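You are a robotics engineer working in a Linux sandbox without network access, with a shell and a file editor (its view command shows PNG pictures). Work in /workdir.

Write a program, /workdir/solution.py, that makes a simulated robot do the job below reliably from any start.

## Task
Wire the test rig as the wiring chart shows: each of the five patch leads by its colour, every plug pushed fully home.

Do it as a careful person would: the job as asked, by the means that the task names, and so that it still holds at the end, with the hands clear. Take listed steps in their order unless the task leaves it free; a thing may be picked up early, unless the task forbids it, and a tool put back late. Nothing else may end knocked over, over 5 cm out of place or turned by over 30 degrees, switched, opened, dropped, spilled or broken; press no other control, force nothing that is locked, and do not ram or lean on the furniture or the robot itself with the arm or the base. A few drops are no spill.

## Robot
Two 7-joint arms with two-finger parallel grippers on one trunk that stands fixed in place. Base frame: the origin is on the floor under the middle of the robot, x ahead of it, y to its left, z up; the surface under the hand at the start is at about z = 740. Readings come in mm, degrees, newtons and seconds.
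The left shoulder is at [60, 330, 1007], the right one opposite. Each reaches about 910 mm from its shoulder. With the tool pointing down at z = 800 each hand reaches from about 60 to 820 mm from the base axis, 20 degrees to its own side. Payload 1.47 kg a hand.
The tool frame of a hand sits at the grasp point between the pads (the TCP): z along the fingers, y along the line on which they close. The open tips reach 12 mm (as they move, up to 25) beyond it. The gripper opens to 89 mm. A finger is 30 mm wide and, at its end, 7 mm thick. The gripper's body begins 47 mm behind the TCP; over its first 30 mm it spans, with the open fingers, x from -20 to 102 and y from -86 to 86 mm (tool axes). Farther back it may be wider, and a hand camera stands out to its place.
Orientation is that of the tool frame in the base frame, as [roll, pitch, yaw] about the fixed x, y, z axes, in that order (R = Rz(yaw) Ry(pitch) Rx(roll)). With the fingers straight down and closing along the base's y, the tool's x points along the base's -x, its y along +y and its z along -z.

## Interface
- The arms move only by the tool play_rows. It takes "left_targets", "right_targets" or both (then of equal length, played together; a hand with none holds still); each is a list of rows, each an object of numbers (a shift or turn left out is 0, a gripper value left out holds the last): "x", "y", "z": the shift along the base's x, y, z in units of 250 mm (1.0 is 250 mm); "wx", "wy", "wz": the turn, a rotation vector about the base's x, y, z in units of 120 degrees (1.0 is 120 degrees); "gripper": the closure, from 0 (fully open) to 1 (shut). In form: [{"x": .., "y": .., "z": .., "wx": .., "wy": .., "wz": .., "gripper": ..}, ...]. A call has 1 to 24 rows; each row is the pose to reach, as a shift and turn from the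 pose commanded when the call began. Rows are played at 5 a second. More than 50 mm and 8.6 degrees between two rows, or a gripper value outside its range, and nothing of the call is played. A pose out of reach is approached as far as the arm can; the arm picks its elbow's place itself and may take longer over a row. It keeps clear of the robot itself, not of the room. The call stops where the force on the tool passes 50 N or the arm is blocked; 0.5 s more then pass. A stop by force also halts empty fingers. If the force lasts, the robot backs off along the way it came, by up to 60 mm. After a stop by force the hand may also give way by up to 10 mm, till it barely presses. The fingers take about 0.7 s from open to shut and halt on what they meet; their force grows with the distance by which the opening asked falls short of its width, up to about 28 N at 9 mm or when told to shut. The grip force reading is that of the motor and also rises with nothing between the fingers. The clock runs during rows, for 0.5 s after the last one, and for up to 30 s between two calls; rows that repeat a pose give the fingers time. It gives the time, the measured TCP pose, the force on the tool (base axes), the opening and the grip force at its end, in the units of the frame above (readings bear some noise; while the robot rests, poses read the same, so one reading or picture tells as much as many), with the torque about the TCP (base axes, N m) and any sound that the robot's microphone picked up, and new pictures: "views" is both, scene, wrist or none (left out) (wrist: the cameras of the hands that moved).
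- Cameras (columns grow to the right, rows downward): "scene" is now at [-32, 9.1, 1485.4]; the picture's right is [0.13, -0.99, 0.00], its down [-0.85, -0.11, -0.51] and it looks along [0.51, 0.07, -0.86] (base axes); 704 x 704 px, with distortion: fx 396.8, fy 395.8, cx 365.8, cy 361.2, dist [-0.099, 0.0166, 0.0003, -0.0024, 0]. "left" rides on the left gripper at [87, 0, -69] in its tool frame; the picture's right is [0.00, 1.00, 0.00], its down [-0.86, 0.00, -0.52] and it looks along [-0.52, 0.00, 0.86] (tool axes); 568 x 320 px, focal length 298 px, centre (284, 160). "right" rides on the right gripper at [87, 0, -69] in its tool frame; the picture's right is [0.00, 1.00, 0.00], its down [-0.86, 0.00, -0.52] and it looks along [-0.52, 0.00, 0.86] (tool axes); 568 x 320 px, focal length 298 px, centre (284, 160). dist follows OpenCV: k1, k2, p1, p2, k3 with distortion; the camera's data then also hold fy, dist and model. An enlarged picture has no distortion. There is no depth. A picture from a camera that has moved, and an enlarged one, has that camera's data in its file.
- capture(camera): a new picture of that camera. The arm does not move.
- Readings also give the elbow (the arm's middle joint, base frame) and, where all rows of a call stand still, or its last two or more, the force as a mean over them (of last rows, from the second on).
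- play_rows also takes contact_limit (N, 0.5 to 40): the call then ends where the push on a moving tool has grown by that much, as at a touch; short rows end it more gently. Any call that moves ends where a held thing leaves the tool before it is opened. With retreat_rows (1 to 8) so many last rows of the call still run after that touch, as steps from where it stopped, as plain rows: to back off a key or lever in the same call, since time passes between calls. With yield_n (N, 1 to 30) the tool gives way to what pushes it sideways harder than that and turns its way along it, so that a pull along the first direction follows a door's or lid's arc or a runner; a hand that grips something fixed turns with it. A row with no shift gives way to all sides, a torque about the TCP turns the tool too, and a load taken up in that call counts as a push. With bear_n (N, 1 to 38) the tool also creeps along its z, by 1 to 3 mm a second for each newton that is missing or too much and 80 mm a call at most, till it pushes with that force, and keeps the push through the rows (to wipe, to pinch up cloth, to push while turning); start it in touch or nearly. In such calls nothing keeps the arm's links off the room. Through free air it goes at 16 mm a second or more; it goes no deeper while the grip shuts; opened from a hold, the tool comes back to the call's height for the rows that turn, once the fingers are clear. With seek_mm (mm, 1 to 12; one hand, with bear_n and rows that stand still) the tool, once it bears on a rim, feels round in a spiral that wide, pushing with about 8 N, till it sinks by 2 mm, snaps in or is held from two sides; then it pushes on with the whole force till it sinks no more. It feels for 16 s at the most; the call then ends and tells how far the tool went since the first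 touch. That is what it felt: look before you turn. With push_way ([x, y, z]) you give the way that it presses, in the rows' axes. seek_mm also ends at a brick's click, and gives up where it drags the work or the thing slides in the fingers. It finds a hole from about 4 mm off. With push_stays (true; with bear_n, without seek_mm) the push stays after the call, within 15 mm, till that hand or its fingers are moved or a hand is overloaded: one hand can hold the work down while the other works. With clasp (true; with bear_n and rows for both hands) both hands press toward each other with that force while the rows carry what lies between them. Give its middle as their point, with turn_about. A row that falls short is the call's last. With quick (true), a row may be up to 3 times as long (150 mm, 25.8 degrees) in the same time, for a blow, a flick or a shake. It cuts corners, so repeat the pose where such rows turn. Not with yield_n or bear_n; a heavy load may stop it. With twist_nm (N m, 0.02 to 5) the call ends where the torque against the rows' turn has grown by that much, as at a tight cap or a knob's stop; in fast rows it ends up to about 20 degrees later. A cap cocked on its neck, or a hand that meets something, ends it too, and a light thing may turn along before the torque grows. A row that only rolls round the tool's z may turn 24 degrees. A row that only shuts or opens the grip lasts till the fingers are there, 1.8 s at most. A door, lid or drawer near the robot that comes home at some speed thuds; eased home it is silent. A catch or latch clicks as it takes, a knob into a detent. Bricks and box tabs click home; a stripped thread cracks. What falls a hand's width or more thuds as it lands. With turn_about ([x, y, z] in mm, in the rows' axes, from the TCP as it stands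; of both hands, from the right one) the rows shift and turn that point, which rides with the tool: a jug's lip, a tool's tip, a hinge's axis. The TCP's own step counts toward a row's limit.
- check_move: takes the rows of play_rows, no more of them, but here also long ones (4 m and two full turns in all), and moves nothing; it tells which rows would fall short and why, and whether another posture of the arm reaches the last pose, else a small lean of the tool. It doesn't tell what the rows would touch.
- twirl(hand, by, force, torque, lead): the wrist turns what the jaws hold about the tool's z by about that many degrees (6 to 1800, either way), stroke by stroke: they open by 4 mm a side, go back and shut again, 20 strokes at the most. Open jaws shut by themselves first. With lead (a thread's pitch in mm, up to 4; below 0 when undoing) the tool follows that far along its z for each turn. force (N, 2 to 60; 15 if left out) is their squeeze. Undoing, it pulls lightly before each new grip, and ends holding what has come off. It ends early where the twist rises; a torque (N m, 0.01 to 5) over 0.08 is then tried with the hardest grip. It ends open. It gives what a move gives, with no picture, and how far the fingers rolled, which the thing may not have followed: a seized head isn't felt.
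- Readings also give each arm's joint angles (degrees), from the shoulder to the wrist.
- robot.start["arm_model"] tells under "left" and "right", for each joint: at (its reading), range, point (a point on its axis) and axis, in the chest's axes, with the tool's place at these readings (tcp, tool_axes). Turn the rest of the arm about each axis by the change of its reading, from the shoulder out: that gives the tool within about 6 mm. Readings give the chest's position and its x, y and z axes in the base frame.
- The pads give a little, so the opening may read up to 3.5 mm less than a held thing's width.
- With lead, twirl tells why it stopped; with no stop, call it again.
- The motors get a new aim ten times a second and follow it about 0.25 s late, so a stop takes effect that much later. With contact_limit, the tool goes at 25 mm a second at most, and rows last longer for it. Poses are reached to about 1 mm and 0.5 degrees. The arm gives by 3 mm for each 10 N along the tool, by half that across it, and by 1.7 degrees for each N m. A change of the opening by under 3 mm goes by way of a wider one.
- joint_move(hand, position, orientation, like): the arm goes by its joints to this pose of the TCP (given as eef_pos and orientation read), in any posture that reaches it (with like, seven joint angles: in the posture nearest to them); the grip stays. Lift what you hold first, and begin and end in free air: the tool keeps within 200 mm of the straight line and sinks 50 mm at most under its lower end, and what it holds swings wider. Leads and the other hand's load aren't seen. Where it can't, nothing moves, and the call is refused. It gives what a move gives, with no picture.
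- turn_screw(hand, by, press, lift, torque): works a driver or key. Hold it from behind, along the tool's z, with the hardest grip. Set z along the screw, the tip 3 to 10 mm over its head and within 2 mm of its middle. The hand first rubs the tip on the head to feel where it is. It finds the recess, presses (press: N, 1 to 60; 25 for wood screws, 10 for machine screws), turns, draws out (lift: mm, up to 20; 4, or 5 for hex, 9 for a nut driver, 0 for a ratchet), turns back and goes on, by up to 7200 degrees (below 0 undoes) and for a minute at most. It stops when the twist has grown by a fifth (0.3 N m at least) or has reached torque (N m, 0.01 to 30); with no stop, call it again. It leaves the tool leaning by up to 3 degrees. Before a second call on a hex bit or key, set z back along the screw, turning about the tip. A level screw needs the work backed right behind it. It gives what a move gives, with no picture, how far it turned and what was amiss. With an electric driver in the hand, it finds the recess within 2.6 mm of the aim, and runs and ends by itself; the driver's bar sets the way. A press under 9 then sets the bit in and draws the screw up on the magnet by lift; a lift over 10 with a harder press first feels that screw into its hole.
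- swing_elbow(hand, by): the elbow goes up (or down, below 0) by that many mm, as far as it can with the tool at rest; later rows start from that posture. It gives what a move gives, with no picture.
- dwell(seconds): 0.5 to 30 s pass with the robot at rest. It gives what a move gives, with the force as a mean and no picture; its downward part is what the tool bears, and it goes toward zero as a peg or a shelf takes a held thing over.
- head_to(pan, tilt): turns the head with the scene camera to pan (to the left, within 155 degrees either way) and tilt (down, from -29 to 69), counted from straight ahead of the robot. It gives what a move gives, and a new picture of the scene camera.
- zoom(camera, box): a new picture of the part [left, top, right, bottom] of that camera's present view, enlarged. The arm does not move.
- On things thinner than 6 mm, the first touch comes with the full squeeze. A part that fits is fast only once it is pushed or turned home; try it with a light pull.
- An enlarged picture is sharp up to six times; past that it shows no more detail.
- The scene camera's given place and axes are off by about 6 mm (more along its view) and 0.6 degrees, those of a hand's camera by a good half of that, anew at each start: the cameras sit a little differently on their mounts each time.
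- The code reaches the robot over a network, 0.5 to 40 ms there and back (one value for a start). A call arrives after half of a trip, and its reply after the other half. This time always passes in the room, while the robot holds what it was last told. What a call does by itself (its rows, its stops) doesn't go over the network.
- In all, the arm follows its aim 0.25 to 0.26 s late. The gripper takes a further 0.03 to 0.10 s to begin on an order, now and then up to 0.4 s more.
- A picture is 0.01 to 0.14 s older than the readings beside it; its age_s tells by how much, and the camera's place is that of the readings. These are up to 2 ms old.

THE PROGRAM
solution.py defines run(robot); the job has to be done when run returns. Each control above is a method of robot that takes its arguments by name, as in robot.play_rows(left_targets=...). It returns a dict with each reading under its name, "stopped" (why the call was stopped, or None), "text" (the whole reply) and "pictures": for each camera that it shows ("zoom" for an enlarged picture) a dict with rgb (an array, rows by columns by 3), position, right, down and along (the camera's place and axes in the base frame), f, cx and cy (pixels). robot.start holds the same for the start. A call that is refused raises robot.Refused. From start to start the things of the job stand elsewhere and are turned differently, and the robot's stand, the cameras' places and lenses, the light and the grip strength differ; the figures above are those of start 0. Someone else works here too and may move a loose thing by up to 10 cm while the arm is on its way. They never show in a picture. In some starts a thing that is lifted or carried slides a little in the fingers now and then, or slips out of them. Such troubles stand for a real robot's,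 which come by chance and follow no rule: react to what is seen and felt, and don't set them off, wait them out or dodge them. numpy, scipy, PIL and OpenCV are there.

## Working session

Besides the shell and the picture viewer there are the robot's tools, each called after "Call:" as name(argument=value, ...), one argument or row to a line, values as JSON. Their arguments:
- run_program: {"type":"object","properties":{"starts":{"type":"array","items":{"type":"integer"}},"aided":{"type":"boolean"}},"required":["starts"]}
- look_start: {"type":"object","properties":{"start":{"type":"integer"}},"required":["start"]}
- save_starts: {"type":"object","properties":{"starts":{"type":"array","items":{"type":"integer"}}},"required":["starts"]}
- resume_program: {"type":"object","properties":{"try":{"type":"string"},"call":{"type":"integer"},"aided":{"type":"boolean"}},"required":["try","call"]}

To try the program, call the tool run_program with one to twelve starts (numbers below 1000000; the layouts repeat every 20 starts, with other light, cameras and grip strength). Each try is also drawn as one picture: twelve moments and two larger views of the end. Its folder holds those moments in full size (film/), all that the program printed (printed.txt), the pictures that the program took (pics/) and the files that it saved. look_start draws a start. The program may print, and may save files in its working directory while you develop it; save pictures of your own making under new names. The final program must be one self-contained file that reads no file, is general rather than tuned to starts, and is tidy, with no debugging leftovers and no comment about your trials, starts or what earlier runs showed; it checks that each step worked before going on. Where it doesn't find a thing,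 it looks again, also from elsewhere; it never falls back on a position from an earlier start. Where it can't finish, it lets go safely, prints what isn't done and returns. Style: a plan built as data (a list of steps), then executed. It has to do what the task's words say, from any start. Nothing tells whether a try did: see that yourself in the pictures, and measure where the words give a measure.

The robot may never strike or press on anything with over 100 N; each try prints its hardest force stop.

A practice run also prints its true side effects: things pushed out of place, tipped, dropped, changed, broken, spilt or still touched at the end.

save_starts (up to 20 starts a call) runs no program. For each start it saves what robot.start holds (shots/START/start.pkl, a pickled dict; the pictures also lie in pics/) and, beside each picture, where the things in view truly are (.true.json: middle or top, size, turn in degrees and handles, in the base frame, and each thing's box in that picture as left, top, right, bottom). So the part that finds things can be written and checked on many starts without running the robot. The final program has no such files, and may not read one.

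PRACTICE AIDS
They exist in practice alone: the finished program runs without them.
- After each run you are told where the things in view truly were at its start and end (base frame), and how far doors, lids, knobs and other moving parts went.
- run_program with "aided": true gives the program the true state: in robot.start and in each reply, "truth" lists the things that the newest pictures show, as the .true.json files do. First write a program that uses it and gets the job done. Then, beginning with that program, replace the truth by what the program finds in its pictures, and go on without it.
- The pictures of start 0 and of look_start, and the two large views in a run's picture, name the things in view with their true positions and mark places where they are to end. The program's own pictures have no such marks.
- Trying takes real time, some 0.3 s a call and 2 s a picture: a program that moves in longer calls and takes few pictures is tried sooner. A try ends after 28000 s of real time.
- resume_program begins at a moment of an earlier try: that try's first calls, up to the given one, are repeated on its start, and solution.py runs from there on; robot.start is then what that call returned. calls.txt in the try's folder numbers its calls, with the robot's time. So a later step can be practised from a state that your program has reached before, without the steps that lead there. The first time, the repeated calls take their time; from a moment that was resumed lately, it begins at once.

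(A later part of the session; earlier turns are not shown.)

```bash
cd /workdir; cat src/b_see.py
```

```text
# ---------------------------------------------------------------- pictures

def camera_frame(picture):
    axes = np.stack([picture["right"], picture["down"], picture["along"]], 1)
    return Frame(np.array(picture["position"], float), Rotation.from_matrix(axes).as_matrix())


def sample(image, u, v):
    return cv2.remap(image, u.astype(np.float32), v.astype(np.float32), cv2.INTER_LINEAR,
                     borderMode=cv2.BORDER_REPLICATE)


class View:
    """A picture without distortion, scaled so that the load's grey panel reads 1."""

    def __init__(self, picture, mount_error, grey):
        self.given = camera_frame(picture)
        self.camera, self.f, self.fingers = nudged(self.given, mount_error), picture["f"], []
        self.centre = np.array([picture["cx"], picture["cy"]]) - 0.5
        self.image = cv2.GaussianBlur(picture["rgb"].astype(np.float32), (0, 0), 0.7) / np.float32(grey)

    def pixels(self, points, camera=None):
        p = inward(camera or self.camera, points)
        return self.centre + self.f * p[..., :2] / np.maximum(p[..., 2:], 1.0)

    def scale(self, points):
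        """Pixels to a mm at these points."""
        return self.f / np.maximum(inward(self.camera, points)[..., 2], 1.0)

    def shows(self, pixels, margin=0.0):
        size = np.array(self.image.shape[1::-1]) - 1
        return np.all((pixels >= margin) & (pixels <= size - margin), axis=-1)

    def ray(self, pixel):
        return self.camera.at, unit(self.camera.axes @ np.append((pixel - self.centre) / self.f, 1))

    def colours(self, pixels):
        return sample(self.image, np.atleast_2d(pixels[..., 0]), np.atleast_2d(pixels[..., 1]))


def colour_level(rgb, colour, strictness=1.0):
    """How far pixels lie beyond the level from which they count as of a lead colour."""
    if colour == "black":
        return -np.log(rgb.max(axis=-1) + 0.05) - strictness * BLACK_LEVEL
    logs = np.log(rgb + 0.05)
    return np.min([logs @ np.float32(weights) - strictness * level for weights, level in HUES[colour]], axis=0)


def likeness(level):
    return np.clip(0.5 + level / 0.2, 0, 1)


def peak_offset(before, at, after):
    return np.clip(0.5 * (after - before) / np.maximum(2 * at - before - after, 1e-9), -0.5, 0.5)


# ---------------------------------------------------------------- the rig and the chart

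def ring_map(view, plane, half_size, step, radius, width):
    """On a plane's grid: how well a circle's edge lies round each point, from 0 to 1."""
    a, b = np.meshgrid(*(np.arange(-h, h + step / 2, step) for h in half_size), indexing="ij")
    pixels = view.pixels(outward(plane, np.stack([a, b, 0 * a], -1)))
    flat = cv2.GaussianBlur(np.sqrt(view.colours(pixels)), (0, 0), max(0.3 / step, 0.5))
    slope = (cv2.Sobel(flat, cv2.CV_32F, 0, 1) + 1j * cv2.Sobel(flat, cv2.CV_32F, 1, 0)) / (8 * step)
    edges = (slope ** 2).sum(axis=2) * view.shows(pixels)
    edges /= np.abs(edges) + 0.04 ** 2
    n = int((radius + 3 * width) / step)
    a, b = np.mgrid[-n:n + 1, -n:n + 1] * step
    ring = np.exp(-0.5 * ((np.hypot(a, b) - radius) / width) ** 2)
    return fftconvolve(edges, ring / ring.sum() * np.exp(-2j * np.arctan2(b, a)), "same").real


def ring_centre(view, guess, reach):
    """The middle of the socket ring near a point, at that point's height, or None."""
    step, half = 0.25, reach + RING_RADIUS + 2
    if not view.shows(view.pixels(guess), RING_RADIUS * view.scale(guess)):
        return None
    score = ring_map(view, Frame(guess, np.eye(3)), (half, half), step, RING_RADIUS, 0.5)
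    rim = int((RING_RADIUS + 2) / step)
    inner = score[rim:-rim, rim:-rim]
    i, j = np.add(np.unravel_index(inner.argmax(), inner.shape), rim)
    if score[i, j] < 0.45:
        return None
    cell = [i + peak_offset(*score[i - 1:i + 2, j]), j + peak_offset(*score[i, j - 1:j + 2])]
    return guess + np.append(np.array(cell) * step - half, 0)


def match_rings(view, pattern, guess, reach, plane, half_size):
    """The standing frame within reach (x, y, yaw) of a guess at which a pattern of rings fits
    best, and how well it fits."""
    score = ring_map(view, plane, half_size, 1.0, RING_RADIUS + 0.3, 1.0).astype(np.float32)
    eye = inward(plane, view.camera.at)
    best = np.array([*guess.at[:2], heading(guess)])
    for spans, steps, slack in ((reach, (5, 5, 1.5), 9), ((8, 8, 2), (1, 1, 0.5), 3)):
        blurred = cv2.GaussianBlur(maximum_filter(score, slack), (0, 0), 1.0)
        xs, ys, yaws = (c + np.arange(-s, s + d / 2, d) for c, s, d in zip(best, spans, steps))
        places = np.array(list(product(xs, ys, [guess.at[2]])))
        fits = []
        for yaw in yaws:
            p = inward(plane, places[:, None] + pattern @ turn(UP * yaw).T)
            p = eye + (p - eye) * (eye[2] / (eye[2] - p[..., 2:]))
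            fits.append(sample(blurred, p[..., 1] + half_size[1], p[..., 0] + half_size[0]).mean(axis=1))
        k, i = np.unravel_index(np.argmax(fits), (len(yaws), len(places)))
        best = np.array([*places[i, :2], yaws[k]])
    return standing(best[0], best[1], guess.at[2], best[2]), float(fits[k][i])


def match_rig(view, guess, reach):
    plane = Frame(guess.at + 55 * UP, np.eye(3))
    return match_rings(view, SOCKET_POINTS, guess, reach, plane, (reach[0] + 150, reach[1] + 220))


def match_chart(view, guess, reach):
    axes = guess.axes @ np.stack([CHART_UP, [0, 1, 0], np.cross(CHART_UP, [0, 1, 0])], 1)
    plane = Frame(outward(guess, 188 * CHART_UP), axes)
    return match_rings(view, CHART_DOTS, guess, reach, plane, (reach[0] + 120, reach[1] + 240))


def read_wiring(view, chart):
    """For each lead colour, the sockets whose dots in the chart's diagram have that colour."""
    spot = np.array([a * CHART_UP + [0, b, 0] for a, b in product((-2, -1, 0, 1, 2), repeat=2)])
    wiring = {colour: [] for colour in COLOURS}
    for name, dot in zip(SOCKETS, CHART_DOTS):
        dot_pixels = view.pixels(outward(chart, dot + spot))
        rgb = np.median(view.colours(dot_pixels)[0], axis=0)
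        levels = {colour: colour_level(rgb, colour, 0.55) for colour in COLOURS}
        colour = max(levels, key=levels.get)
        if levels[colour] > 0:
            wiring[colour].append(name)
    return wiring


def sight_rings(view, rig):
    """The numbers of the sockets whose rings a view shows near their places, and their pixels."""
    centres = [ring_centre(view, point, 5) for point in outward(rig, SOCKET_POINTS)]
    numbers = [k for k, centre in enumerate(centres) if centre is not None]
    return numbers, view.pixels(np.reshape([centres[k] for k in numbers], (-1, 3)))


def adjust(rig, sightings):
    """The rig's frame and each camera's error on its mount that best explain the sightings:
    (camera, view, socket numbers, their pixels)."""
    cameras = sorted({sighting[0] for sighting in sightings})

    def split(x):
        return standing(*x[:4]), dict(zip(cameras, x[4:].reshape(-1, 6)))

    def misfit(x):
        frame, errors = split(x)
        parts = [[(x[2] - TABLE_Z) / 2.0]]
        for camera, error in errors.items():
            parts.append(error / np.repeat((6, 0.6) if camera == "scene" else (3.5, 0.35), 3))
        for camera, view, numbers, pixels in sightings:
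            points = outward(frame, SOCKET_POINTS[numbers])
            miss = (view.pixels(points, nudged(view.given, errors[camera])) - pixels) / view.scale(points)[:, None]
            parts.append(miss.ravel() / (0.4 if camera == "scene" else 0.2))
        return np.concatenate(parts)

    start = np.concatenate([rig.at, [heading(rig)], np.zeros(6 * len(cameras))])
    rough = least_squares(misfit, start)
    return split(least_squares(misfit, rough.x, loss="soft_l1").x)


# ---------------------------------------------------------------- plugs

def plug_spots(view, colour, scale):
    """Places in a picture that look like a plug's body: (score, pixel, direction of the pin)."""
    zoom = 0.5 / scale
    like = cv2.resize(likeness(colour_level(view.image, colour)), None, fx=zoom, fy=zoom,
                      interpolation=cv2.INTER_AREA)
    v, u = np.mgrid[-28:29:2, -28:29:2]
    angles = np.radians(np.arange(0, 360, 15))
    responses = []
    for angle in angles:
        along = u * np.cos(angle) + v * np.sin(angle)
        side = np.abs(v * np.cos(angle) - u * np.sin(angle))
        parts = ((0.85, (side <= 4.5) & (np.abs(along) <= 12)),
                 (0.15, (side <= 1.5) & (along >= -24) & (along <= -16)),
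                 (-0.5, (side >= 10) & (side <= 13) & (np.abs(along) <= 18)),
                 (-0.3, (side <= 6) & (along >= 21) & (along <= 26)),
                 (-0.25, (side >= 6) & (side <= 11) & (along >= -25) & (along <= -20)))
        kernel = sum(weight * mask / mask.sum() for weight, mask in parts)
        responses.append(cv2.filter2D(like, -1, kernel.astype(np.float32), borderType=cv2.BORDER_REPLICATE))
    best, which = np.max(responses, axis=0), np.argmax(responses, axis=0)
    spots = []
    for v, u in np.argwhere((best == maximum_filter(best, 7)) & (best > 0.42)):
        pixel, angle = (np.array([u, v]) + 0.5) / zoom - 0.5, angles[which[v, u]]
        spots.append((float(best[v, u]), pixel, np.array([np.cos(angle), np.sin(angle)])))
    kept = []
    for spot in sorted(spots, key=lambda s: -s[0]):
        if all(np.linalg.norm(spot[1] - other[1]) > 12 * scale for other in kept):
            kept.append(spot)
    return kept


def outline(view, plug, colour):
    """Points on the outline of a plug where a view can show it, and their outward normals."""
    eye = inward(plug, view.camera.at)
    sight = along(eye, unit(-eye))

    def flat(points):
        p = inward(sight, points)
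        return (p[..., :2] / p[..., 2:] * np.linalg.norm(eye)).astype(np.float32)

    core = np.array(list(product((-1, 1), repeat=3))) * (BODY - ROUNDING)
    hull = core[cv2.convexHull(flat(core), returnPoints=False)[:, 0]]
    points, normals = [], []
    for a, b in zip(hull, np.roll(hull, -1, axis=0)):
        normal = unit(np.cross(b - a, a - eye))
        normal *= np.sign(normal @ a)
        count = int(np.linalg.norm(flat(b) - flat(a)) / (2.0 if a[2] != b[2] else 0.8))
        for share in (np.arange(count) + 0.5) / max(count, 1):
            points.append(a + share * (b - a) + ROUNDING * normal)
            normals.append(normal)
    across = unit(np.cross(UP, eye) + 1e-9)
    clear = [p[2] > 0 or abs(p @ across) > BOOT[0][1] + 0.6 for p in points]
    for (z, radius), normal in product(np.linspace(*BOOT, 5), (across, -across)):
        points.append(z * UP + radius * normal)
        normals.append(normal)
        clear.append(cv2.pointPolygonTest(flat(hull), flat(points[-1]).tolist(), True) < -ROUNDING - 0.8)
    points, normals = outward(plug, points)[clear], (normals @ plug.axes.T)[clear]
    depth = np.min([crossings(box, view.camera.at, points - normals) for box in view.fingers]
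                   + [np.full(len(points), np.inf)], axis=0)
    seen = (depth > (1e6 if colour == "black" else 1.0)) & view.shows(view.pixels(points), 4)
    return points[seen], normals[seen]


def find_edges(view, plug, colour, reach):
    """Along the outline's normals: how many mm farther out the colour ends, and how surely."""
    points, normals = outline(view, plug, colour)
    if not len(points):
        return points, normals, np.zeros(0), np.zeros(0)
    step, pad = 0.2, 5
    offsets = np.arange(-round(reach / step) - pad, round(reach / step) + pad + 1) * step
    lines = points[:, None] + normals[:, None] * offsets[:, None]
    beside = 0.4 * np.cross(normals, unit(points - view.camera.at))[:, None]
    rgb = sum(view.colours(view.pixels(lines + k * beside)) for k in (-1, 0, 1)) / 3
    level = colour_level(rgb, colour, PALEST[colour])
    inside, outside = level[:, :-2 * pad], level[:, 2 * pad:]
    sure = likeness(inside) * np.clip((inside - outside - 0.05) / 0.2, 0, 1)
    root = np.sqrt(rgb)
    slope = np.linalg.norm(root[:, pad + 1:1 - pad] - root[:, pad - 1:-1 - pad], axis=2)
    offsets = offsets[pad:-pad]
    score = slope * sure * (1 - 0.7 * likeness(outside)) * np.exp(-0.7 * (offsets / reach) ** 2)
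    best = np.clip(np.argmax(score, axis=1), 1, len(offsets) - 2)
    rows = np.arange(len(points))
    found = offsets[best] + step * peak_offset(*(slope[rows, best + k] for k in (-1, 0, 1)))
    return points, normals, found, sure[rows, best] * np.clip(slope[rows, best] / 0.03, 0, 1)


def outline_share(view, plug, colour):
    """The share of a plug's outline that lies on edges of its colour."""
    _, _, found, sure = find_edges(view, plug, colour, 1.5)
    return float(np.sum(sure * np.exp(-(found / 0.7) ** 2)) / max(len(found), 12))


def fit_plug(views, plug, colour, prior=None, slack=(30, 30, 30, 60, 60, 30), reaches=(5, 3, 2, 1.2, 1)):
    """Move a plug's frame till its outline lies on the colour's edges in all views.  Slack says how
    far it may be from the prior, along and about the prior's axes.  Also gives each view's share
    of the outline that fits."""
    prior = prior or plug
    for reach in reaches:
        edges = [find_edges(view, plug, colour, reach) for view in views]
        points, normals, found, sure = map(np.concatenate, zip(*edges))
        levers = np.radians(np.cross(points - plug.at, normals))
        slopes = np.vstack([np.hstack([normals @ prior.axes, levers @ prior.axes]), np.eye(6)])
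        local = within(prior, plug)
        wanted = np.concatenate([found, -local.at, -Rotation.from_matrix(local.axes).as_rotvec(degrees=True)])
        change = np.zeros(6)
        for _ in range(5):
            left = (wanted - slopes @ change)[:-6]
            weight = np.append(np.sqrt(sure / (1 + (left / (0.25 * reach)) ** 2)) / 0.6, 1 / np.array(slack))
            change = np.linalg.lstsq(slopes * weight[:, None], wanted * weight, rcond=None)[0]
        plug = attached(prior, Frame(local.at + change[:3], turn(change[3:]) @ local.axes))
    return plug, np.array([outline_share(view, plug, colour) for view in views])


def stereo_plugs(views, colour, near):
    """The plugs of a colour that two views show round a point."""
    spots = [plug_spots(view, colour, view.scale(near))[:5] for view in views]
    plugs = []
    for (_, pixel, way), (_, other_pixel, _) in product(*spots):
        rays = [views[0].ray(pixel), views[1].ray(other_pixel)]
        middle, miss = closest_point(rays)
        if miss > 5 or not TABLE_Z - 15 < middle[2] < TABLE_Z + 160:
            continue
        sight = rays[0][1]
        flat = unit(views[0].ray(pixel + way)[1] - sight)
        fits = []
        for sign, dip, roll in product((1, -1), np.radians([-30, 0, 30, 60]), (-20, 20)):
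            start = along(middle, unit(sign * flat * np.cos(dip) + sight * np.sin(dip)))
            fits.append(fit_plug(views, nudged(start, [0, 0, 0, 0, 0, roll]), colour, reaches=(6, 4, 3, 2)))
        plug, shares = fit_plug(views, max(fits, key=lambda fit: fit[1].sum())[0], colour, reaches=(2, 1.2, 1))
        if shares.min() > 0.3 and shares.mean() > 0.42:
            plugs.append((shares.mean(), plug))
    kept = []
    for _, plug in sorted(plugs, key=lambda p: -p[0]):
        if all(np.linalg.norm(plug.at - other.at) > 11 for other in kept):
            kept.append(plug)
    return kept


def standing_plug(views, colour, socket):
    """The plug of a colour that stands in the socket at a point, or None."""
    home = Frame(socket + FRONT * UP, DOWN)
    fits = [fit_plug(views, nudged(home, [0, 0, -rise, 0, 0, roll]), colour, home, (0.5, 0.5, 10, 1, 1, 60), (3, 2, 1))
            for rise, roll in product((0, 5, 10), (-22, 22))]
    plug, shares = max(fits, key=lambda fit: fit[1].sum())
    return plug if shares.max() > 0.4 else None


def clutter(view, plug):
    """How much contrast a view shows beside a plug, where the fingers come down."""
    strips = [[(-BODY[0], side * y, z) for y in range(14, 23)] for side, z in product((1, -1), range(-15, 15, 3))]
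    rgb = view.colours(view.pixels(outward(along(plug.at, plug.axes[:, 2]), strips)))
    return np.abs(np.diff(rgb, axis=1)).mean()
```

```bash
cd /workdir; cat src/c_move.py
```

```text
# ---------------------------------------------------------------- the hands

def other_hand(hand):
    return "right" if hand == "left" else "left"


def tool_frame(pose):
    return Frame(np.array(pose[:3], float), Rotation.from_euler("ZXY", pose[3:], degrees=True).as_matrix() @ DOWN)


def tool_pose(hand, frame):
    """A tool frame as a pose whose yaw lies on the side to which that wrist turns freely."""
    yaw, roll, lean = Rotation.from_matrix(frame.axes @ DOWN).as_euler("ZXY", degrees=True)
    return np.array([*frame.at, SIDE[hand] * ((SIDE[hand] * yaw + 70) % 360 - 70), roll, lean])


def shifted(pose, by):
    return pose + np.append(by, np.zeros(3))


def drawn_back(pose, distance):
    """A pose moved back along the fingers."""
    return shifted(pose, -distance * tool_frame(pose).axes[:, 2])


def at_height(pose, z):
    return np.array([*pose[:2], z, *pose[3:]])


def eased(start, end, count):
    """Poses from one to another, with a gentle start and end."""
    return [start + (end - start) * (1 - np.cos(np.pi * k / count)) / 2 for k in range(1, count + 1)]


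def grip_frame(slant, depth):
    """A plug in the tool frame.  It lies at a slant to the pads' end, which stays behind the body's
    front face and reaches past the plug's axis by depth."""
    axes = turn([0, 90 - slant, 0])
    ahead = 3.5 - FRONT - 2 * PAD_CORNER[0] * np.cos(np.radians(slant))
    return Frame(PAD_CORNER + axes @ [depth, 0, ahead], axes)


def finger_boxes(width):
    boxes = []
    for box in FINGER_BOXES:
        corners = np.array(box, float) + [0, width / 2, 0]
        boxes += [np.sort(corners * [1, sign, 1], axis=0) for sign in (1, -1)]
    return boxes


@lru_cache(maxsize=None)
def gripper_points(width):
    grids = [np.meshgrid(*(np.linspace(a, b, int((b - a) / 11) + 2) for a, b in zip(*box)))
             for box in finger_boxes(width) + HAND_BOXES]
    return np.concatenate([np.reshape(grid, (3, -1)).T for grid in grids])


def collides(poses, width, obstacles):
    points = np.concatenate([outward(tool_frame(pose), gripper_points(width)) for pose in poses])
    for box in obstacles:
        local = inward(box.frame, points)
        if np.all((local > box.low) & (local < box.high), axis=1).any():
            return True
    return False


class Body:
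    """The robot's arms and head, with its latest readings."""

    def __init__(self, robot):
        self.robot, self.state, self.sounds = robot, robot.start, ""

    def call(self, control, **arguments):
        try:
            reply = getattr(self.robot, control)(**arguments)
        except self.robot.Refused as reason:
            raise Trouble(f"{control} was refused: {reason}")
        self.sounds += "".join(line for line in reply["text"].splitlines() if line.startswith("heard"))
        if "left_eef_pos" in reply:
            self.state = reply
        return reply

    def frame(self, hand):
        axes = Rotation.from_euler("xyz", self.state[f"{hand}_orientation"], degrees=True).as_matrix()
        return Frame(np.array(self.state[f"{hand}_eef_pos"], float), axes)

    def pose(self, hand):
        return tool_pose(hand, self.frame(hand))

    def width(self, hand):
        return self.state[f"{hand}_width"]

    def wound_up(self, hand):
        strays = np.abs(np.subtract(self.state[f"{hand}_joint angles"], EASY_POSTURE))
        return np.any(strays[[0, 2, 4]] > (50, 55, 100))

    def holds(self, hand):
        return 6 < self.width(hand) < 20 and self.state[f"{hand}_finger_force"] > 12

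    def rows(self, hand, poses, step, sweep):
        """Rows through poses from where the hand is, each with the number of the pose it leads to."""
        start, last, rows = self.frame(hand), self.pose(hand), []
        for number, pose in enumerate(poses):
            way = pose - last
            count = max(1, int(np.ceil(max(np.linalg.norm(way[:3]) / step, np.abs(way[3:]).sum() / sweep))))
            for k in range(1, count + 1):
                frame = tool_frame(last + way * k / count)
                spin = Rotation.from_matrix(frame.axes @ start.axes.T).as_rotvec(degrees=True)
                values = np.append((frame.at - start.at) / 250, spin / 120).tolist()
                rows.append((number, dict(zip(("x", "y", "z", "wx", "wy", "wz"), values))))
            last = pose
        return rows

    def can_reach(self, hand, poses):
        rows = [row for _, row in self.rows(hand, poses, 300, 50)]
        try:
            return "every row is in reach" in self.robot.check_move(**{f"{hand}_targets": rows})["text"]
        except self.robot.Refused:
            return False

    def move(self, hand, *poses, step=45.0, opening=None, touch=None):
        """Go through poses.  With touch (N), stop at a contact and tell whether there was one."""
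        options = {"contact_limit": touch} if touch else {}
        grip = {} if opening is None else {"gripper": 1 - opening / 89}
        held = self.holds(hand) and opening is None
        for _ in range(6):
            rows = self.rows(hand, poses, step, 8.0)
            self.call("play_rows", **{f"{hand}_targets": [{**row, **grip} for _, row in rows[:24]]}, **options)
            if held and not self.holds(hand):
                raise Trouble("the plug left the fingers")
            if self.state["stopped"] or len(rows) <= 24:
                break
            poses = poses[rows[24][0]:]
        if self.state["stopped"] and touch:
            return True
        if self.state["stopped"] or np.linalg.norm(self.frame(hand).at - poses[-1][:3]) > 15:
            raise Trouble(f"the {hand} hand did not arrive: {self.state['stopped']}")
        return False

    def settle(self, hand, local, target, tolerance):
        """Work off what a move left of the way, till a point of the tool is at a target."""
        for _ in range(4):
            miss = target - outward(self.frame(hand), local)
            if np.linalg.norm(miss * [1, 1, 0.4]) < tolerance:
                return
            self.move(hand, shifted(self.pose(hand), 0.7 * miss))

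    def unwind(self, hand, pose):
        """Go through free air to a pose, in a posture far from the joints' ends."""
        frame = tool_frame(pose)
        self.call("joint_move", hand=hand, position=frame.at.tolist(), like=EASY_POSTURE,
                  orientation=Rotation.from_matrix(frame.axes).as_euler("xyz", degrees=True).tolist())

    def grip(self, hand, opening):
        self.call("play_rows", **{f"{hand}_targets": [{"gripper": 1 - opening / 89}] * 2})

    def press(self, hand, force):
        self.call("play_rows", **{f"{hand}_targets": [{"z": 0.0}] * 8}, bear_n=force, push_way=[0, 0, -1])


class Eyes:
    """The three cameras, with what is known of their mounts and their colour casts."""

    def __init__(self, body):
        self.body, self.pictures = body, dict(body.state["pictures"])
        self.mounts = {hand: within(body.frame(hand), camera_frame(self.pictures[hand])) for hand in SIDE}
        self.errors = {camera: np.zeros(6) for camera in self.pictures}
        self.greys = {camera: np.full(3, 150.0) for camera in self.pictures}

    def turn_head(self, point):
        x, y, z = point - self.pictures["scene"]["position"]
        pan, tilt = np.degrees([np.arctan2(y, x), np.arctan2(-z, np.hypot(x, y))])
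        self.pictures["scene"] = self.body.call("head_to", pan=float(pan), tilt=float(min(tilt, 68)))["pictures"]["scene"]

    def aim(self, hand, point, distance, yaw, roll, lean):
        """The pose at which a hand's camera faces a point from a distance."""
        camera = attached(tool_frame([0, 0, 0, yaw, roll, lean]), self.mounts[hand])
        return np.array([*(point - outward(camera, distance * UP)), yaw, roll, lean])

    def look(self, camera, point, span):
        """A view enlarged round a point so that its height spans that many mm there."""
        whole = self.pictures[camera]
        frame = camera_frame(whole) if camera == "scene" else attached(self.body.frame(camera), self.mounts[camera])
        size = np.array(whole["rgb"].shape[1::-1])
        x, y, z = inward(nudged(frame, self.errors[camera]), point)
        half = size / 2 * np.clip(span * whole["f"] / z / size[1], 1 / 6, 0.98)
        middle = np.clip(np.array([whole["cx"], whole["cy"]]) + whole["f"] * np.array([x, y]) / z, half, size - half)
        box = np.round(np.append(middle - half, middle + half)).astype(int).tolist()
        picture = self.body.call("zoom", camera=camera, box=box)["pictures"]["zoom"]
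        return View(picture, self.errors[camera], self.greys[camera])
```

```bash
cd /workdir; cat src/d_job.py
```

```text
# ---------------------------------------------------------------- the job

class Job:
    """What is known of the bench, and the steps of the plan."""

    def __init__(self, robot):
        self.body = Body(robot)
        self.eyes = Eyes(self.body)
        self.rig = self.chart = None
        self.sightings, self.overview = [], []
        self.wiring = {}        # socket: the colour it is to get
        self.seated = {}        # socket: the colour that is in it
        self.entered = set()    # the sockets into which a pin has gone
        self.hints = {}         # colour: where a loose plug of it was laid
        self.grips = {}         # hand: the plug that it holds, in the tool frame

    # ------------------------------------------------------------ getting about

    def socket(self, name):
        return outward(self.rig, SOCKETS[name])

    def chart_box(self):
        board = attached(self.chart, Frame(np.zeros(3), turn([0, CHART_LEAN, 0])))
        return Box(board, (-8, -CHART_HALF_WIDTH - 8, -20), (60, CHART_HALF_WIDTH + 8, CHART_HEIGHT + 8))

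    def obstacles(self, plug_at):
        """What a hand has to keep off while it works on the plug at a point."""
        boxes = [Box(self.rig, (-2000, -2000, -100), (2000, 2000, 0)), self.chart_box()]
        boxes += [Box(self.rig, *corners) for corners in RIG_BOXES]
        return boxes + [Box(Frame(point, self.rig.axes), (-9, -9, 0), (9, 9, 48)) for point in map(self.socket, self.seated)
                        if np.linalg.norm((point - plug_at)[:2]) > 5]

    def route(self, hand, pose):
        """Poses that lead up, across over everything, and down to a pose."""
        ends = (self.body.pose(hand), pose)
        return [at_height(end, max(end[2], TRAVEL_Z)) for end in ends] + [pose]

    def travel(self, hand, pose, opening=None):
        route = self.route(hand, pose)
        start = self.body.pose(hand)
        self.body.move(hand, *[p for p in route[:2] if p[2] > TRAVEL_Z - 1 and
                               min(np.abs(p - start).max(), np.abs(p - pose).max()) > 10], pose, opening=opening)

    def stand_by_pose(self, hand):
        """Beside the rig, out of the head's view, with the hand's camera on the sockets."""
        return np.array([*outward(self.rig, [-60, 370 * SIDE[hand], 170]), 0, -50 * SIDE[hand], 0])

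    def stands_by(self, hand):
        return self.rig and np.abs(self.body.pose(hand) - self.stand_by_pose(hand)).max() < 8

    def stand_by(self, hand):
        if not self.stands_by(hand):
            if self.body.wound_up(hand):
                self.park(hand)
            self.travel(hand, self.stand_by_pose(hand))

    def park(self, hand):
        """Go high up at the robot's side, and bring the arm into an easy posture."""
        pose = np.array([330, 450 * SIDE[hand], 1060, 0, 0, 0])
        with suppress(Trouble):
            self.travel(hand, pose)
        self.body.unwind(hand, pose)

    def hand_for(self, *places):
        """The hand on the side of some places, once the other one is out of its way."""
        hand = "left" if inward(self.rig, places)[:, 1].sum() > 0 else "right"
        self.stand_by(other_hand(hand))
        if self.body.wound_up(hand):
            self.park(hand)
        return hand

    # ------------------------------------------------------------ the rig and the chart

    def learn_grey(self, camera, views):
        samples = [view.colours(pixels[view.shows(pixels, 2)])[0] for view in views
                   for pixels in [view.pixels(outward(self.rig, GREY_SPOTS))] if view.shows(pixels, 2).any()]
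        self.eyes.greys[camera] = self.eyes.greys[camera] * np.median(np.concatenate(samples), axis=0)

    def sight_rig(self, camera, point, span):
        view = self.eyes.look(camera, point, span)
        rig, _ = match_rig(view, self.rig, (15, 15, 3))
        numbers, pixels = sight_rings(view, rig)
        self.sightings.append((camera, view, numbers, pixels))
        return view, len(numbers)

    def adjust(self):
        self.rig, errors = adjust(self.rig, self.sightings)
        self.eyes.errors.update(errors)

    def find_rig(self):
        for y in (0, 300, -300):
            ahead = standing(440, y, TABLE_Z, 0)
            self.eyes.turn_head(ahead.at)
            rig, fit = match_rig(self.eyes.look("scene", ahead.at + 55 * UP, 800), ahead, (150, 220, 30))
            if fit > 0.35:
                self.rig, self.sightings = rig, []
                self.eyes.turn_head(rig.at)
                view, count = self.sight_rig("scene", rig.at + 55 * UP, 440)
                if count >= 6:
                    self.adjust()
                    return self.learn_grey("scene", [view])
        raise Trouble("the rig is not in sight")

    def read_chart(self):
        chart = attached(self.rig, standing(190, 0, 0, 0))
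        for span, reach in ((800, (100, 250, 21)), (480, (15, 15, 3))):
            view = self.eyes.look("scene", outward(chart, 188 * CHART_UP), span)
            chart, fit = match_chart(view, chart, reach)
        leads = read_wiring(view, chart)
        if fit < 0.3 or any(len(sockets) != 2 for sockets in leads.values()):
            raise Trouble("the chart cannot be read")
        self.chart = chart
        self.wiring = {socket: colour for colour, sockets in leads.items() for socket in sockets}

    def calibrate(self, hand):
        """Measure how a hand's camera sits, from views of the sockets."""
        side, views, count = SIDE[hand], [], 0
        for place, distance, angles in CALIBRATION_VIEWS:
            point = outward(self.rig, np.multiply(place, [1, side, 1]))
            self.body.move(hand, self.eyes.aim(hand, point, distance, *np.multiply(angles, [side, side, 1])))
            view, seen = self.sight_rig(hand, point, 0.7 * distance)
            views.append(view)
            count += seen
        self.stand_by(hand)
        if count < 15:
            raise Trouble(f"the {hand} camera sees too few sockets")
        self.adjust()
        self.sight_rig(hand, self.rig.at + 60 * UP, 200)
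        self.adjust()
        self.learn_grey(hand, views)

    def follow_rig(self):
        """Take the rig's new place if it has been moved."""
        view = self.eyes.look("scene", self.rig.at + 55 * UP, 620)
        (near, near_fit), (far, far_fit) = (match_rig(view, self.rig, reach) for reach in ((0, 0, 0), (110, 110, 15)))
        rig, fit = (far, far_fit) if far_fit > near_fit + 0.1 else (near, near_fit)
        if fit > 0.25 and np.abs(outward(rig, SOCKET_POINTS) - outward(self.rig, SOCKET_POINTS)).max() > 3.5:
            self.rig = rig

    # ------------------------------------------------------------ finding plugs

    def look_round(self):
        for hand in SIDE:
            self.stand_by(hand)
        self.follow_rig()
        self.overview = [self.eyes.look("scene", outward(self.rig, [-30, 290 * side, 0]), 680) for side in (1, -1)]

    def likely_places(self, colour):
        """Where the head's pictures show something like a loose plug, the likeliest first."""
        doubtful = ([Box(self.rig, *corners) for corners in RIG_BOXES]
                    + [Box(tool_frame(self.stand_by_pose(hand)), *HAND_BOUNDS) for hand in SIDE])
        found = []
        for view in self.overview:
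            for score, pixel, _ in plug_spots(view, colour, view.scale(self.rig.at)):
                eye, way = view.ray(pixel)
                place = eye + way * (TABLE_Z + 12 - eye[2]) / way[2]
                x, y, _ = inward(self.rig, place)
                if -280 < x < 200 and abs(y) < 600 and crossings(self.chart_box(), eye, place) > 1:
                    found.append((score - 0.5 * any(crossings(box, eye, place) < 1 for box in doubtful), place))
        places = []
        for _, place in sorted(found, key=lambda f: -f[0]):
            if all(np.linalg.norm(place - other) > 70 for other in places):
                places.append(place)
        return places

    def places(self, colour):
        yield from [self.hints.pop(colour)] if colour in self.hints else self.likely_places(colour)[:1]
        self.look_round()
        yield from self.likely_places(colour)[:4]
        for x, y in product((-150, 30), (0, 300, -300)):
            yield outward(self.rig, [x, y, 12])

    def two_views(self, hand, place, back, lean, span):
        """A place as a hand sees it from two sides, or no views if it is out of reach."""
        poses = [np.array([place[0] - back, place[1] + y * SIDE[hand], TRAVEL_Z, 0, 0, lean]) for y in (80, -50)]
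        views = []
        for pose in poses if self.body.can_reach(hand, poses) else []:
            self.travel(hand, pose, 89)
            views.append(self.eyes.look(hand, place, span))
            views[-1].fingers = self.fingers(hand)
        return views

    def loose(self, plug):
        """Whether a plug is neither one that stands in a socket nor just a socket's ring."""
        gaps = np.linalg.norm(outward(self.rig, SOCKET_POINTS) + 8 * UP - plug.at, axis=1)
        return abs(plug.axes[2, 2]) < 0.6 or gaps.min() > 18

    def find_plugs(self, colour, socket):
        """The loose plugs of a colour at the first place that has any, and the hand that saw them."""
        for place in self.places(colour):
            hand = self.hand_for(place, self.socket(socket))
            views = self.two_views(hand, place, 55, 10, 240)
            plugs = list(filter(self.loose, stereo_plugs(views, colour, place))) if views else []
            if plugs:
                break
        return hand, sorted(plugs, key=lambda plug: sum(clutter(view, plug) for view in views))

    def check_socket(self, views, socket):
        """Note whether the views show a socket's plug home.  Gives the plug if it stands there."""
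        point, colour = self.socket(socket), self.wiring[socket]
        plug = standing_plug(views, colour, point)
        self.seated.pop(socket, None)
        if plug and plug.at[2] - FRONT - point[2] < 2:
            self.seated[socket] = colour
        return plug

    def inspect(self):
        """Look whether the plugs are still home."""
        for hand in SIDE:
            self.stand_by(hand)
        self.follow_rig()
        for hand, side in SIDE.items():
            middle = outward(self.rig, [-15, 100 * side, 80])
            views = [self.eyes.look("scene", middle, 230), self.eyes.look(hand, middle, 150)]
            for socket in [name for name in self.seated if SOCKETS[name][1] * side > 0]:
                self.check_socket(views, socket)

    # ------------------------------------------------------------ taking a plug

    def grasps(self, hand, plug, slants):
        """Ways to take a plug as (cost, grip, pose), the best first."""
        level = along(plug.at, plug.axes[:, 2])
        roll = heading(within(level, plug))
        ways = []
        for slant, depth, spin in product(slants, (8, 6, 4), range(-180, 180, 10)):
            grip = grip_frame(slant, depth)
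            pose = tool_pose(hand, carrier(nudged(level, [0, 0, 0, 0, 0, spin]), grip))
            if abs(pose[4]) < 40 and -45 < pose[5] < 68:
                skew = abs((spin - roll + 45) % 90 - 45)
                cost = (abs(slant - slants[0]) / 8 + (8 - depth) / 4 + abs(pose[4]) / 15 + (skew / 12) ** 2
                        + abs(pose[3]) / 60)
                ways.append((cost, grip, pose))
        return sorted(ways, key=lambda way: way[0])

    def free_grasp(self, hand, plug, slants, opening):
        """The best (grip, pose) for a plug that is free and in reach, or None."""
        lowest = min(pin_tip(plug)[2] - 1, plug.at[2] - np.abs(plug.axes[2]) @ BODY)
        ground = Box(standing(*plug.at[:2], min(lowest, plug.at[2] - 6.5), 0), (-60, -60, -20), (60, 60, 0))
        obstacles = self.obstacles(plug.at) + [ground]
        free = (way for way in self.grasps(hand, plug, slants)
                if not collides([drawn_back(way[2], d) for d in (0, 25, STAND_OFF)], opening, obstacles))
        for _, grip, pose in islice(free, 4):
            if self.body.can_reach(hand, [drawn_back(pose, STAND_OFF), pose]):
                return grip, pose
        return None

    def take(self, hand, plugs, colour, slants):
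        """Take the first of some plugs that a hand can get at.  Tells whether there was one."""
        for plug in plugs:
            opening = 22 if abs(plug.axes[2, 2]) < 0.15 else 30
            way = self.free_grasp(hand, plug, slants, opening)
            if way:
                self.stand_by(other_hand(hand))
                self.travel(hand, drawn_back(way[1], STAND_OFF), opening)
                plug = self.sight_plug(hand, plug, colour)
                self.close_on(hand, plug, *(self.free_grasp(hand, plug, slants, opening) or way))
                return True
        return False

    def fingers(self, hand):
        return [Box(self.body.frame(hand), *box) for box in finger_boxes(self.body.width(hand))]

    def sight_plug(self, hand, plug, colour):
        view = self.eyes.look(hand, plug.at, 90)
        view.fingers = self.fingers(hand)
        plug, shares = fit_plug([view], plug, colour, slack=(1.5, 1.5, 1.5, 4, 4, 8))
        if shares[0] < 0.35:
            raise Trouble(f"the {colour} plug is no longer in its place")
        return plug

    def close_on(self, hand, plug, grip, pose):
        """Come down on a plug in the plane of the pads, and grip it."""
        across = tool_frame(pose).axes[:, 1]
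        lift = 8 * unit(UP - across[2] * across)
        near = shifted(pose, lift)
        self.body.move(hand, drawn_back(near, 25), near, step=15)
        self.body.settle(hand, grip.at, outward(tool_frame(near), grip.at), 1.0)
        self.body.move(hand, shifted(self.body.pose(hand), -lift), step=2, touch=3)
        self.body.grip(hand, 0)
        if not self.body.holds(hand):
            raise Trouble("the fingers missed the plug")
        self.grips[hand] = Frame(within(self.body.frame(hand), plug).at * [1, 0, 1], grip.axes)

    def let_go(self, hand):
        self.body.grip(hand, 24)
        self.body.move(hand, drawn_back(self.body.pose(hand), 60), step=15)

    def put_down(self, hand):
        """Lay the held plug on the free table before the rig."""
        start = self.body.pose(hand)
        y = np.clip(inward(self.rig, start[:3])[1], -120, 120)
        over = np.array([*outward(self.rig, [-150, y, 170]), 0, 0, 10])
        self.body.move(hand, at_height(start, max(start[2] + 40, over[2])), over, shifted(over, -90 * UP), step=15)
        self.body.move(hand, shifted(over, -145 * UP), step=4, touch=4)
        self.let_go(hand)

    def lay_other_end(self, hand, colour, socket):
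        """Lift the lead till its other plug hangs free, and lower that onto the table before the rig."""
        start = self.body.pose(hand)
        y = SOCKETS[socket][1] - 110 * np.sign(SOCKETS[socket][1])
        lean = self.upright(hand, self.rig.at, 0, 0)[5] + 30
        over = np.array([*outward(self.rig, [-230, y, 350]), 0, 0, lean])
        top = np.array([start[0] - 70, start[1], *over[2:]])
        self.body.move(hand, shifted(start, 20 * UP), *eased(shifted(start, 20 * UP), top, 21))
        self.body.move(hand, *eased(top, over, 15))
        self.body.move(hand, *eased(over, shifted(over, -150 * UP), 16))
        self.hints[colour] = outward(self.rig, [-150, y, 20])

    # ------------------------------------------------------------ plugging in

    def upright(self, hand, point, yaw, height):
        """The pose that holds the plug pin down with its front face at a height over a point."""
        plug = Frame(point + (FRONT + height) * UP, turn(UP * yaw) @ DOWN)
        return tool_pose(hand, carrier(plug, self.grips[hand]))

    def way_in(self, hand, socket):
        """A free yaw for a socket, and the poses that lead to the hover over it."""
        point = self.socket(socket)
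        obstacles = self.obstacles(point)
        for (back, rise), yaw in product(((70, 10), (10, 70)), (0, 15, -15, 30, -30, 45, -45, 65, 90)):
            yaw = heading(self.rig) + SIDE[hand] * yaw
            home, hover = (self.upright(hand, point, yaw, height) for height in (0, HOVER))
            gate = shifted(hover, turn(UP * yaw) @ [-back, 0, rise])
            if not collides([home, hover, (hover + gate) / 2, gate, drawn_back(home, 30)], 24, obstacles):
                if self.body.can_reach(hand, [gate, hover, home]):
                    return yaw, [gate, hover]
        raise Trouble(f"the hand has no room at {socket}")

    def sight_grip(self, hand, colour, socket):
        """Measure how the plug lies in the fingers, from both hands and against the socket's ring."""
        point = self.socket(socket)
        views = [self.eyes.look(camera, point + 38 * UP, 100) for camera in (hand, other_hand(hand))]
        for view in views:
            view.fingers = self.fingers(hand)
            ring = ring_centre(view, point, 4)
            if ring is not None:
                view.camera = view.camera._replace(at=view.camera.at + point - ring)
        tool = self.body.frame(hand)
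        prior = attached(tool, self.grips[hand])
        rolls = (0,) if self.body.width(hand) < 14.5 else (-35, 35)
        fits = [fit_plug(views, nudged(prior, [0, 0, slide, 0, tilt, 0]), colour, prior, (8, 1, 8, 2, 25, 3), roll)
                for slide, tilt, roll in product((0, -7, 7), (0, -20, 20), rolls)]
        plug, shares = max(fits, key=lambda fit: fit[1].sum())
        if shares.min() < 0.3:
            raise Trouble(f"the {colour} plug cannot be made out in the fingers")
        plug = within(tool, plug)
        sideways = unit(np.cross([0, 1, 0], plug.axes[:, 2]))
        self.grips[hand] = Frame(plug.at, np.stack([sideways, np.cross(plug.axes[:, 2], sideways), plug.axes[:, 2]], 1))

    def enter(self, hand, colour, socket):
        """Carry the held plug to a socket and bring its pin into the hole."""
        point, start = self.socket(socket), self.body.pose(hand)
        yaw, (gate, hover) = self.way_in(hand, socket)
        rise = [shifted(start, 30 * UP), np.append(start[:2], gate[2:])] if start[2] < gate[2] else []
        self.body.move(hand, *rise, gate, hover, step=20)
        for aim in AIMS:
            self.sight_grip(hand, colour, socket)
            if collides([self.upright(hand, point, yaw, PIN / 2)], 14, self.obstacles(point)):
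                raise Trouble(f"the {colour} plug has slid too far in the fingers")
            target, tip = point + [*aim, 0], pin_tip(self.grips[hand])
            self.body.move(hand, self.upright(hand, target, yaw, PIN + 4), step=10)
            self.body.settle(hand, tip, target + 4 * UP, 0.7)
            self.body.move(hand, shifted(self.body.pose(hand), -13 * UP), step=1.5, touch=6)
            if outward(self.body.frame(hand), tip)[2] < point[2] - 3:
                self.entered.add(socket)
                return
            self.body.move(hand, self.upright(hand, point, yaw, HOVER), step=10)
        raise Trouble(f"the {colour} plug does not enter {socket}")

    def push_home(self, hand, colour, socket):
        self.body.sounds = ""
        for force in (20, 30):
            if "snap" not in self.body.sounds:
                self.body.press(hand, force)
        self.let_go(hand)
        if "snap" not in self.body.sounds:
            raise Trouble(f"the {colour} plug did not snap into {socket}")
        self.seated[socket] = colour

    def examine(self, socket):
        """Look closely at a socket.  Gives the hand that looked, and the plug if it stands there."""
        point = self.socket(socket)
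        hand = self.hand_for(point)
        views = self.two_views(hand, point + 20 * UP, 110, -5, 90)
        return hand, views and self.check_socket(views, socket)

    def lay_again(self, colour, socket):
        """Draw a lead's plug out of its socket, to bring the other end within reach."""
        hand, plug = self.examine(socket)
        if plug and self.take(hand, [plug], colour, LEANING_SLANTS):
            self.seated.pop(socket, None)
            self.body.move(hand, shifted(self.body.pose(hand), 25 * UP), step=4)
            self.lay_other_end(hand, colour, socket)
            self.enter(hand, colour, socket)
            self.push_home(hand, colour, socket)

    def fetch(self, colour, socket):
        """Take a loose plug so that it can be put in, and give the hand that holds it."""
        hand, plugs = self.find_plugs(colour, socket)
        for slants, hand in product((LEANING_SLANTS, UPRIGHT_SLANTS), (hand, other_hand(hand))):
            if self.take(hand, plugs, colour, slants):
                if slants == LEANING_SLANTS:
                    return hand
                raise Trouble(f"the {colour} plug has to be laid down afresh")
        for other in [name for name in self.seated if self.seated[name] == colour]:
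            self.lay_again(colour, other)
        raise Trouble(f"no loose {colour} plug was within reach")

    def connect(self, colour, socket):
        if socket in self.entered:
            hand, plug = self.examine(socket)
            if socket not in self.seated and plug and self.take(hand, [plug], colour, LEANING_SLANTS):
                self.push_home(hand, colour, socket)
        if socket not in self.seated:
            hand = self.fetch(colour, socket)
            if colour not in self.seated.values():
                self.lay_other_end(hand, colour, socket)
            self.enter(hand, colour, socket)
            self.push_home(hand, colour, socket)

    def recover(self):
        """After a trouble: put down what is held, and take the hands out of the way."""
        self.overview = []
        for hand in SIDE:
            with suppress(Trouble):
                if self.body.holds(hand):
                    self.put_down(hand)
            with suppress(Trouble):
                if not self.stands_by(hand):
                    with suppress(Trouble):
                        self.let_go(hand)
                    self.park(hand)

    def wiring_plan(self):
        """The leads from the back of the rig to its front, each from its outer socket inward."""
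        def order(socket):
            lead = [SOCKETS[name][0] for name, colour in self.wiring.items() if colour == self.wiring[socket]]
            return -sum(lead), self.wiring[socket], -abs(SOCKETS[socket][1])
        return [("connect", self.wiring[socket], socket) for socket in sorted(self.wiring, key=order)
                if socket not in self.seated]


PREPARATION = [("park", "left"), ("park", "right"), ("find_rig",), ("read_chart",), ("calibrate", "left"),
               ("calibrate", "right"), ("look_round",)]
ATTEMPTS, ROUNDS = 3, 3


def attempt(job, name, *arguments):
    """Carry out a step, again if need be.  Tells whether it worked."""
    for _ in range(ATTEMPTS):
        try:
            getattr(job, name)(*arguments)
            return True
        except Trouble as trouble:
            print(f"{name} {' '.join(arguments)}: {trouble}")
            job.recover()
    return False


def run(robot):
    job = Job(robot)
    if not all(attempt(job, *step) for step in PREPARATION):
        print("Not done: no lead is connected.")
        return
    for _ in range(ROUNDS):
        plan = job.wiring_plan()
        if plan:
            for step in plan + [("inspect",)]:
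                attempt(job, *step)
    missing = [f"{colour} to {socket}" for _, colour, socket in job.wiring_plan()]
    print(f"Not done: {', '.join(missing)}." if missing else "All five leads are connected.")
```

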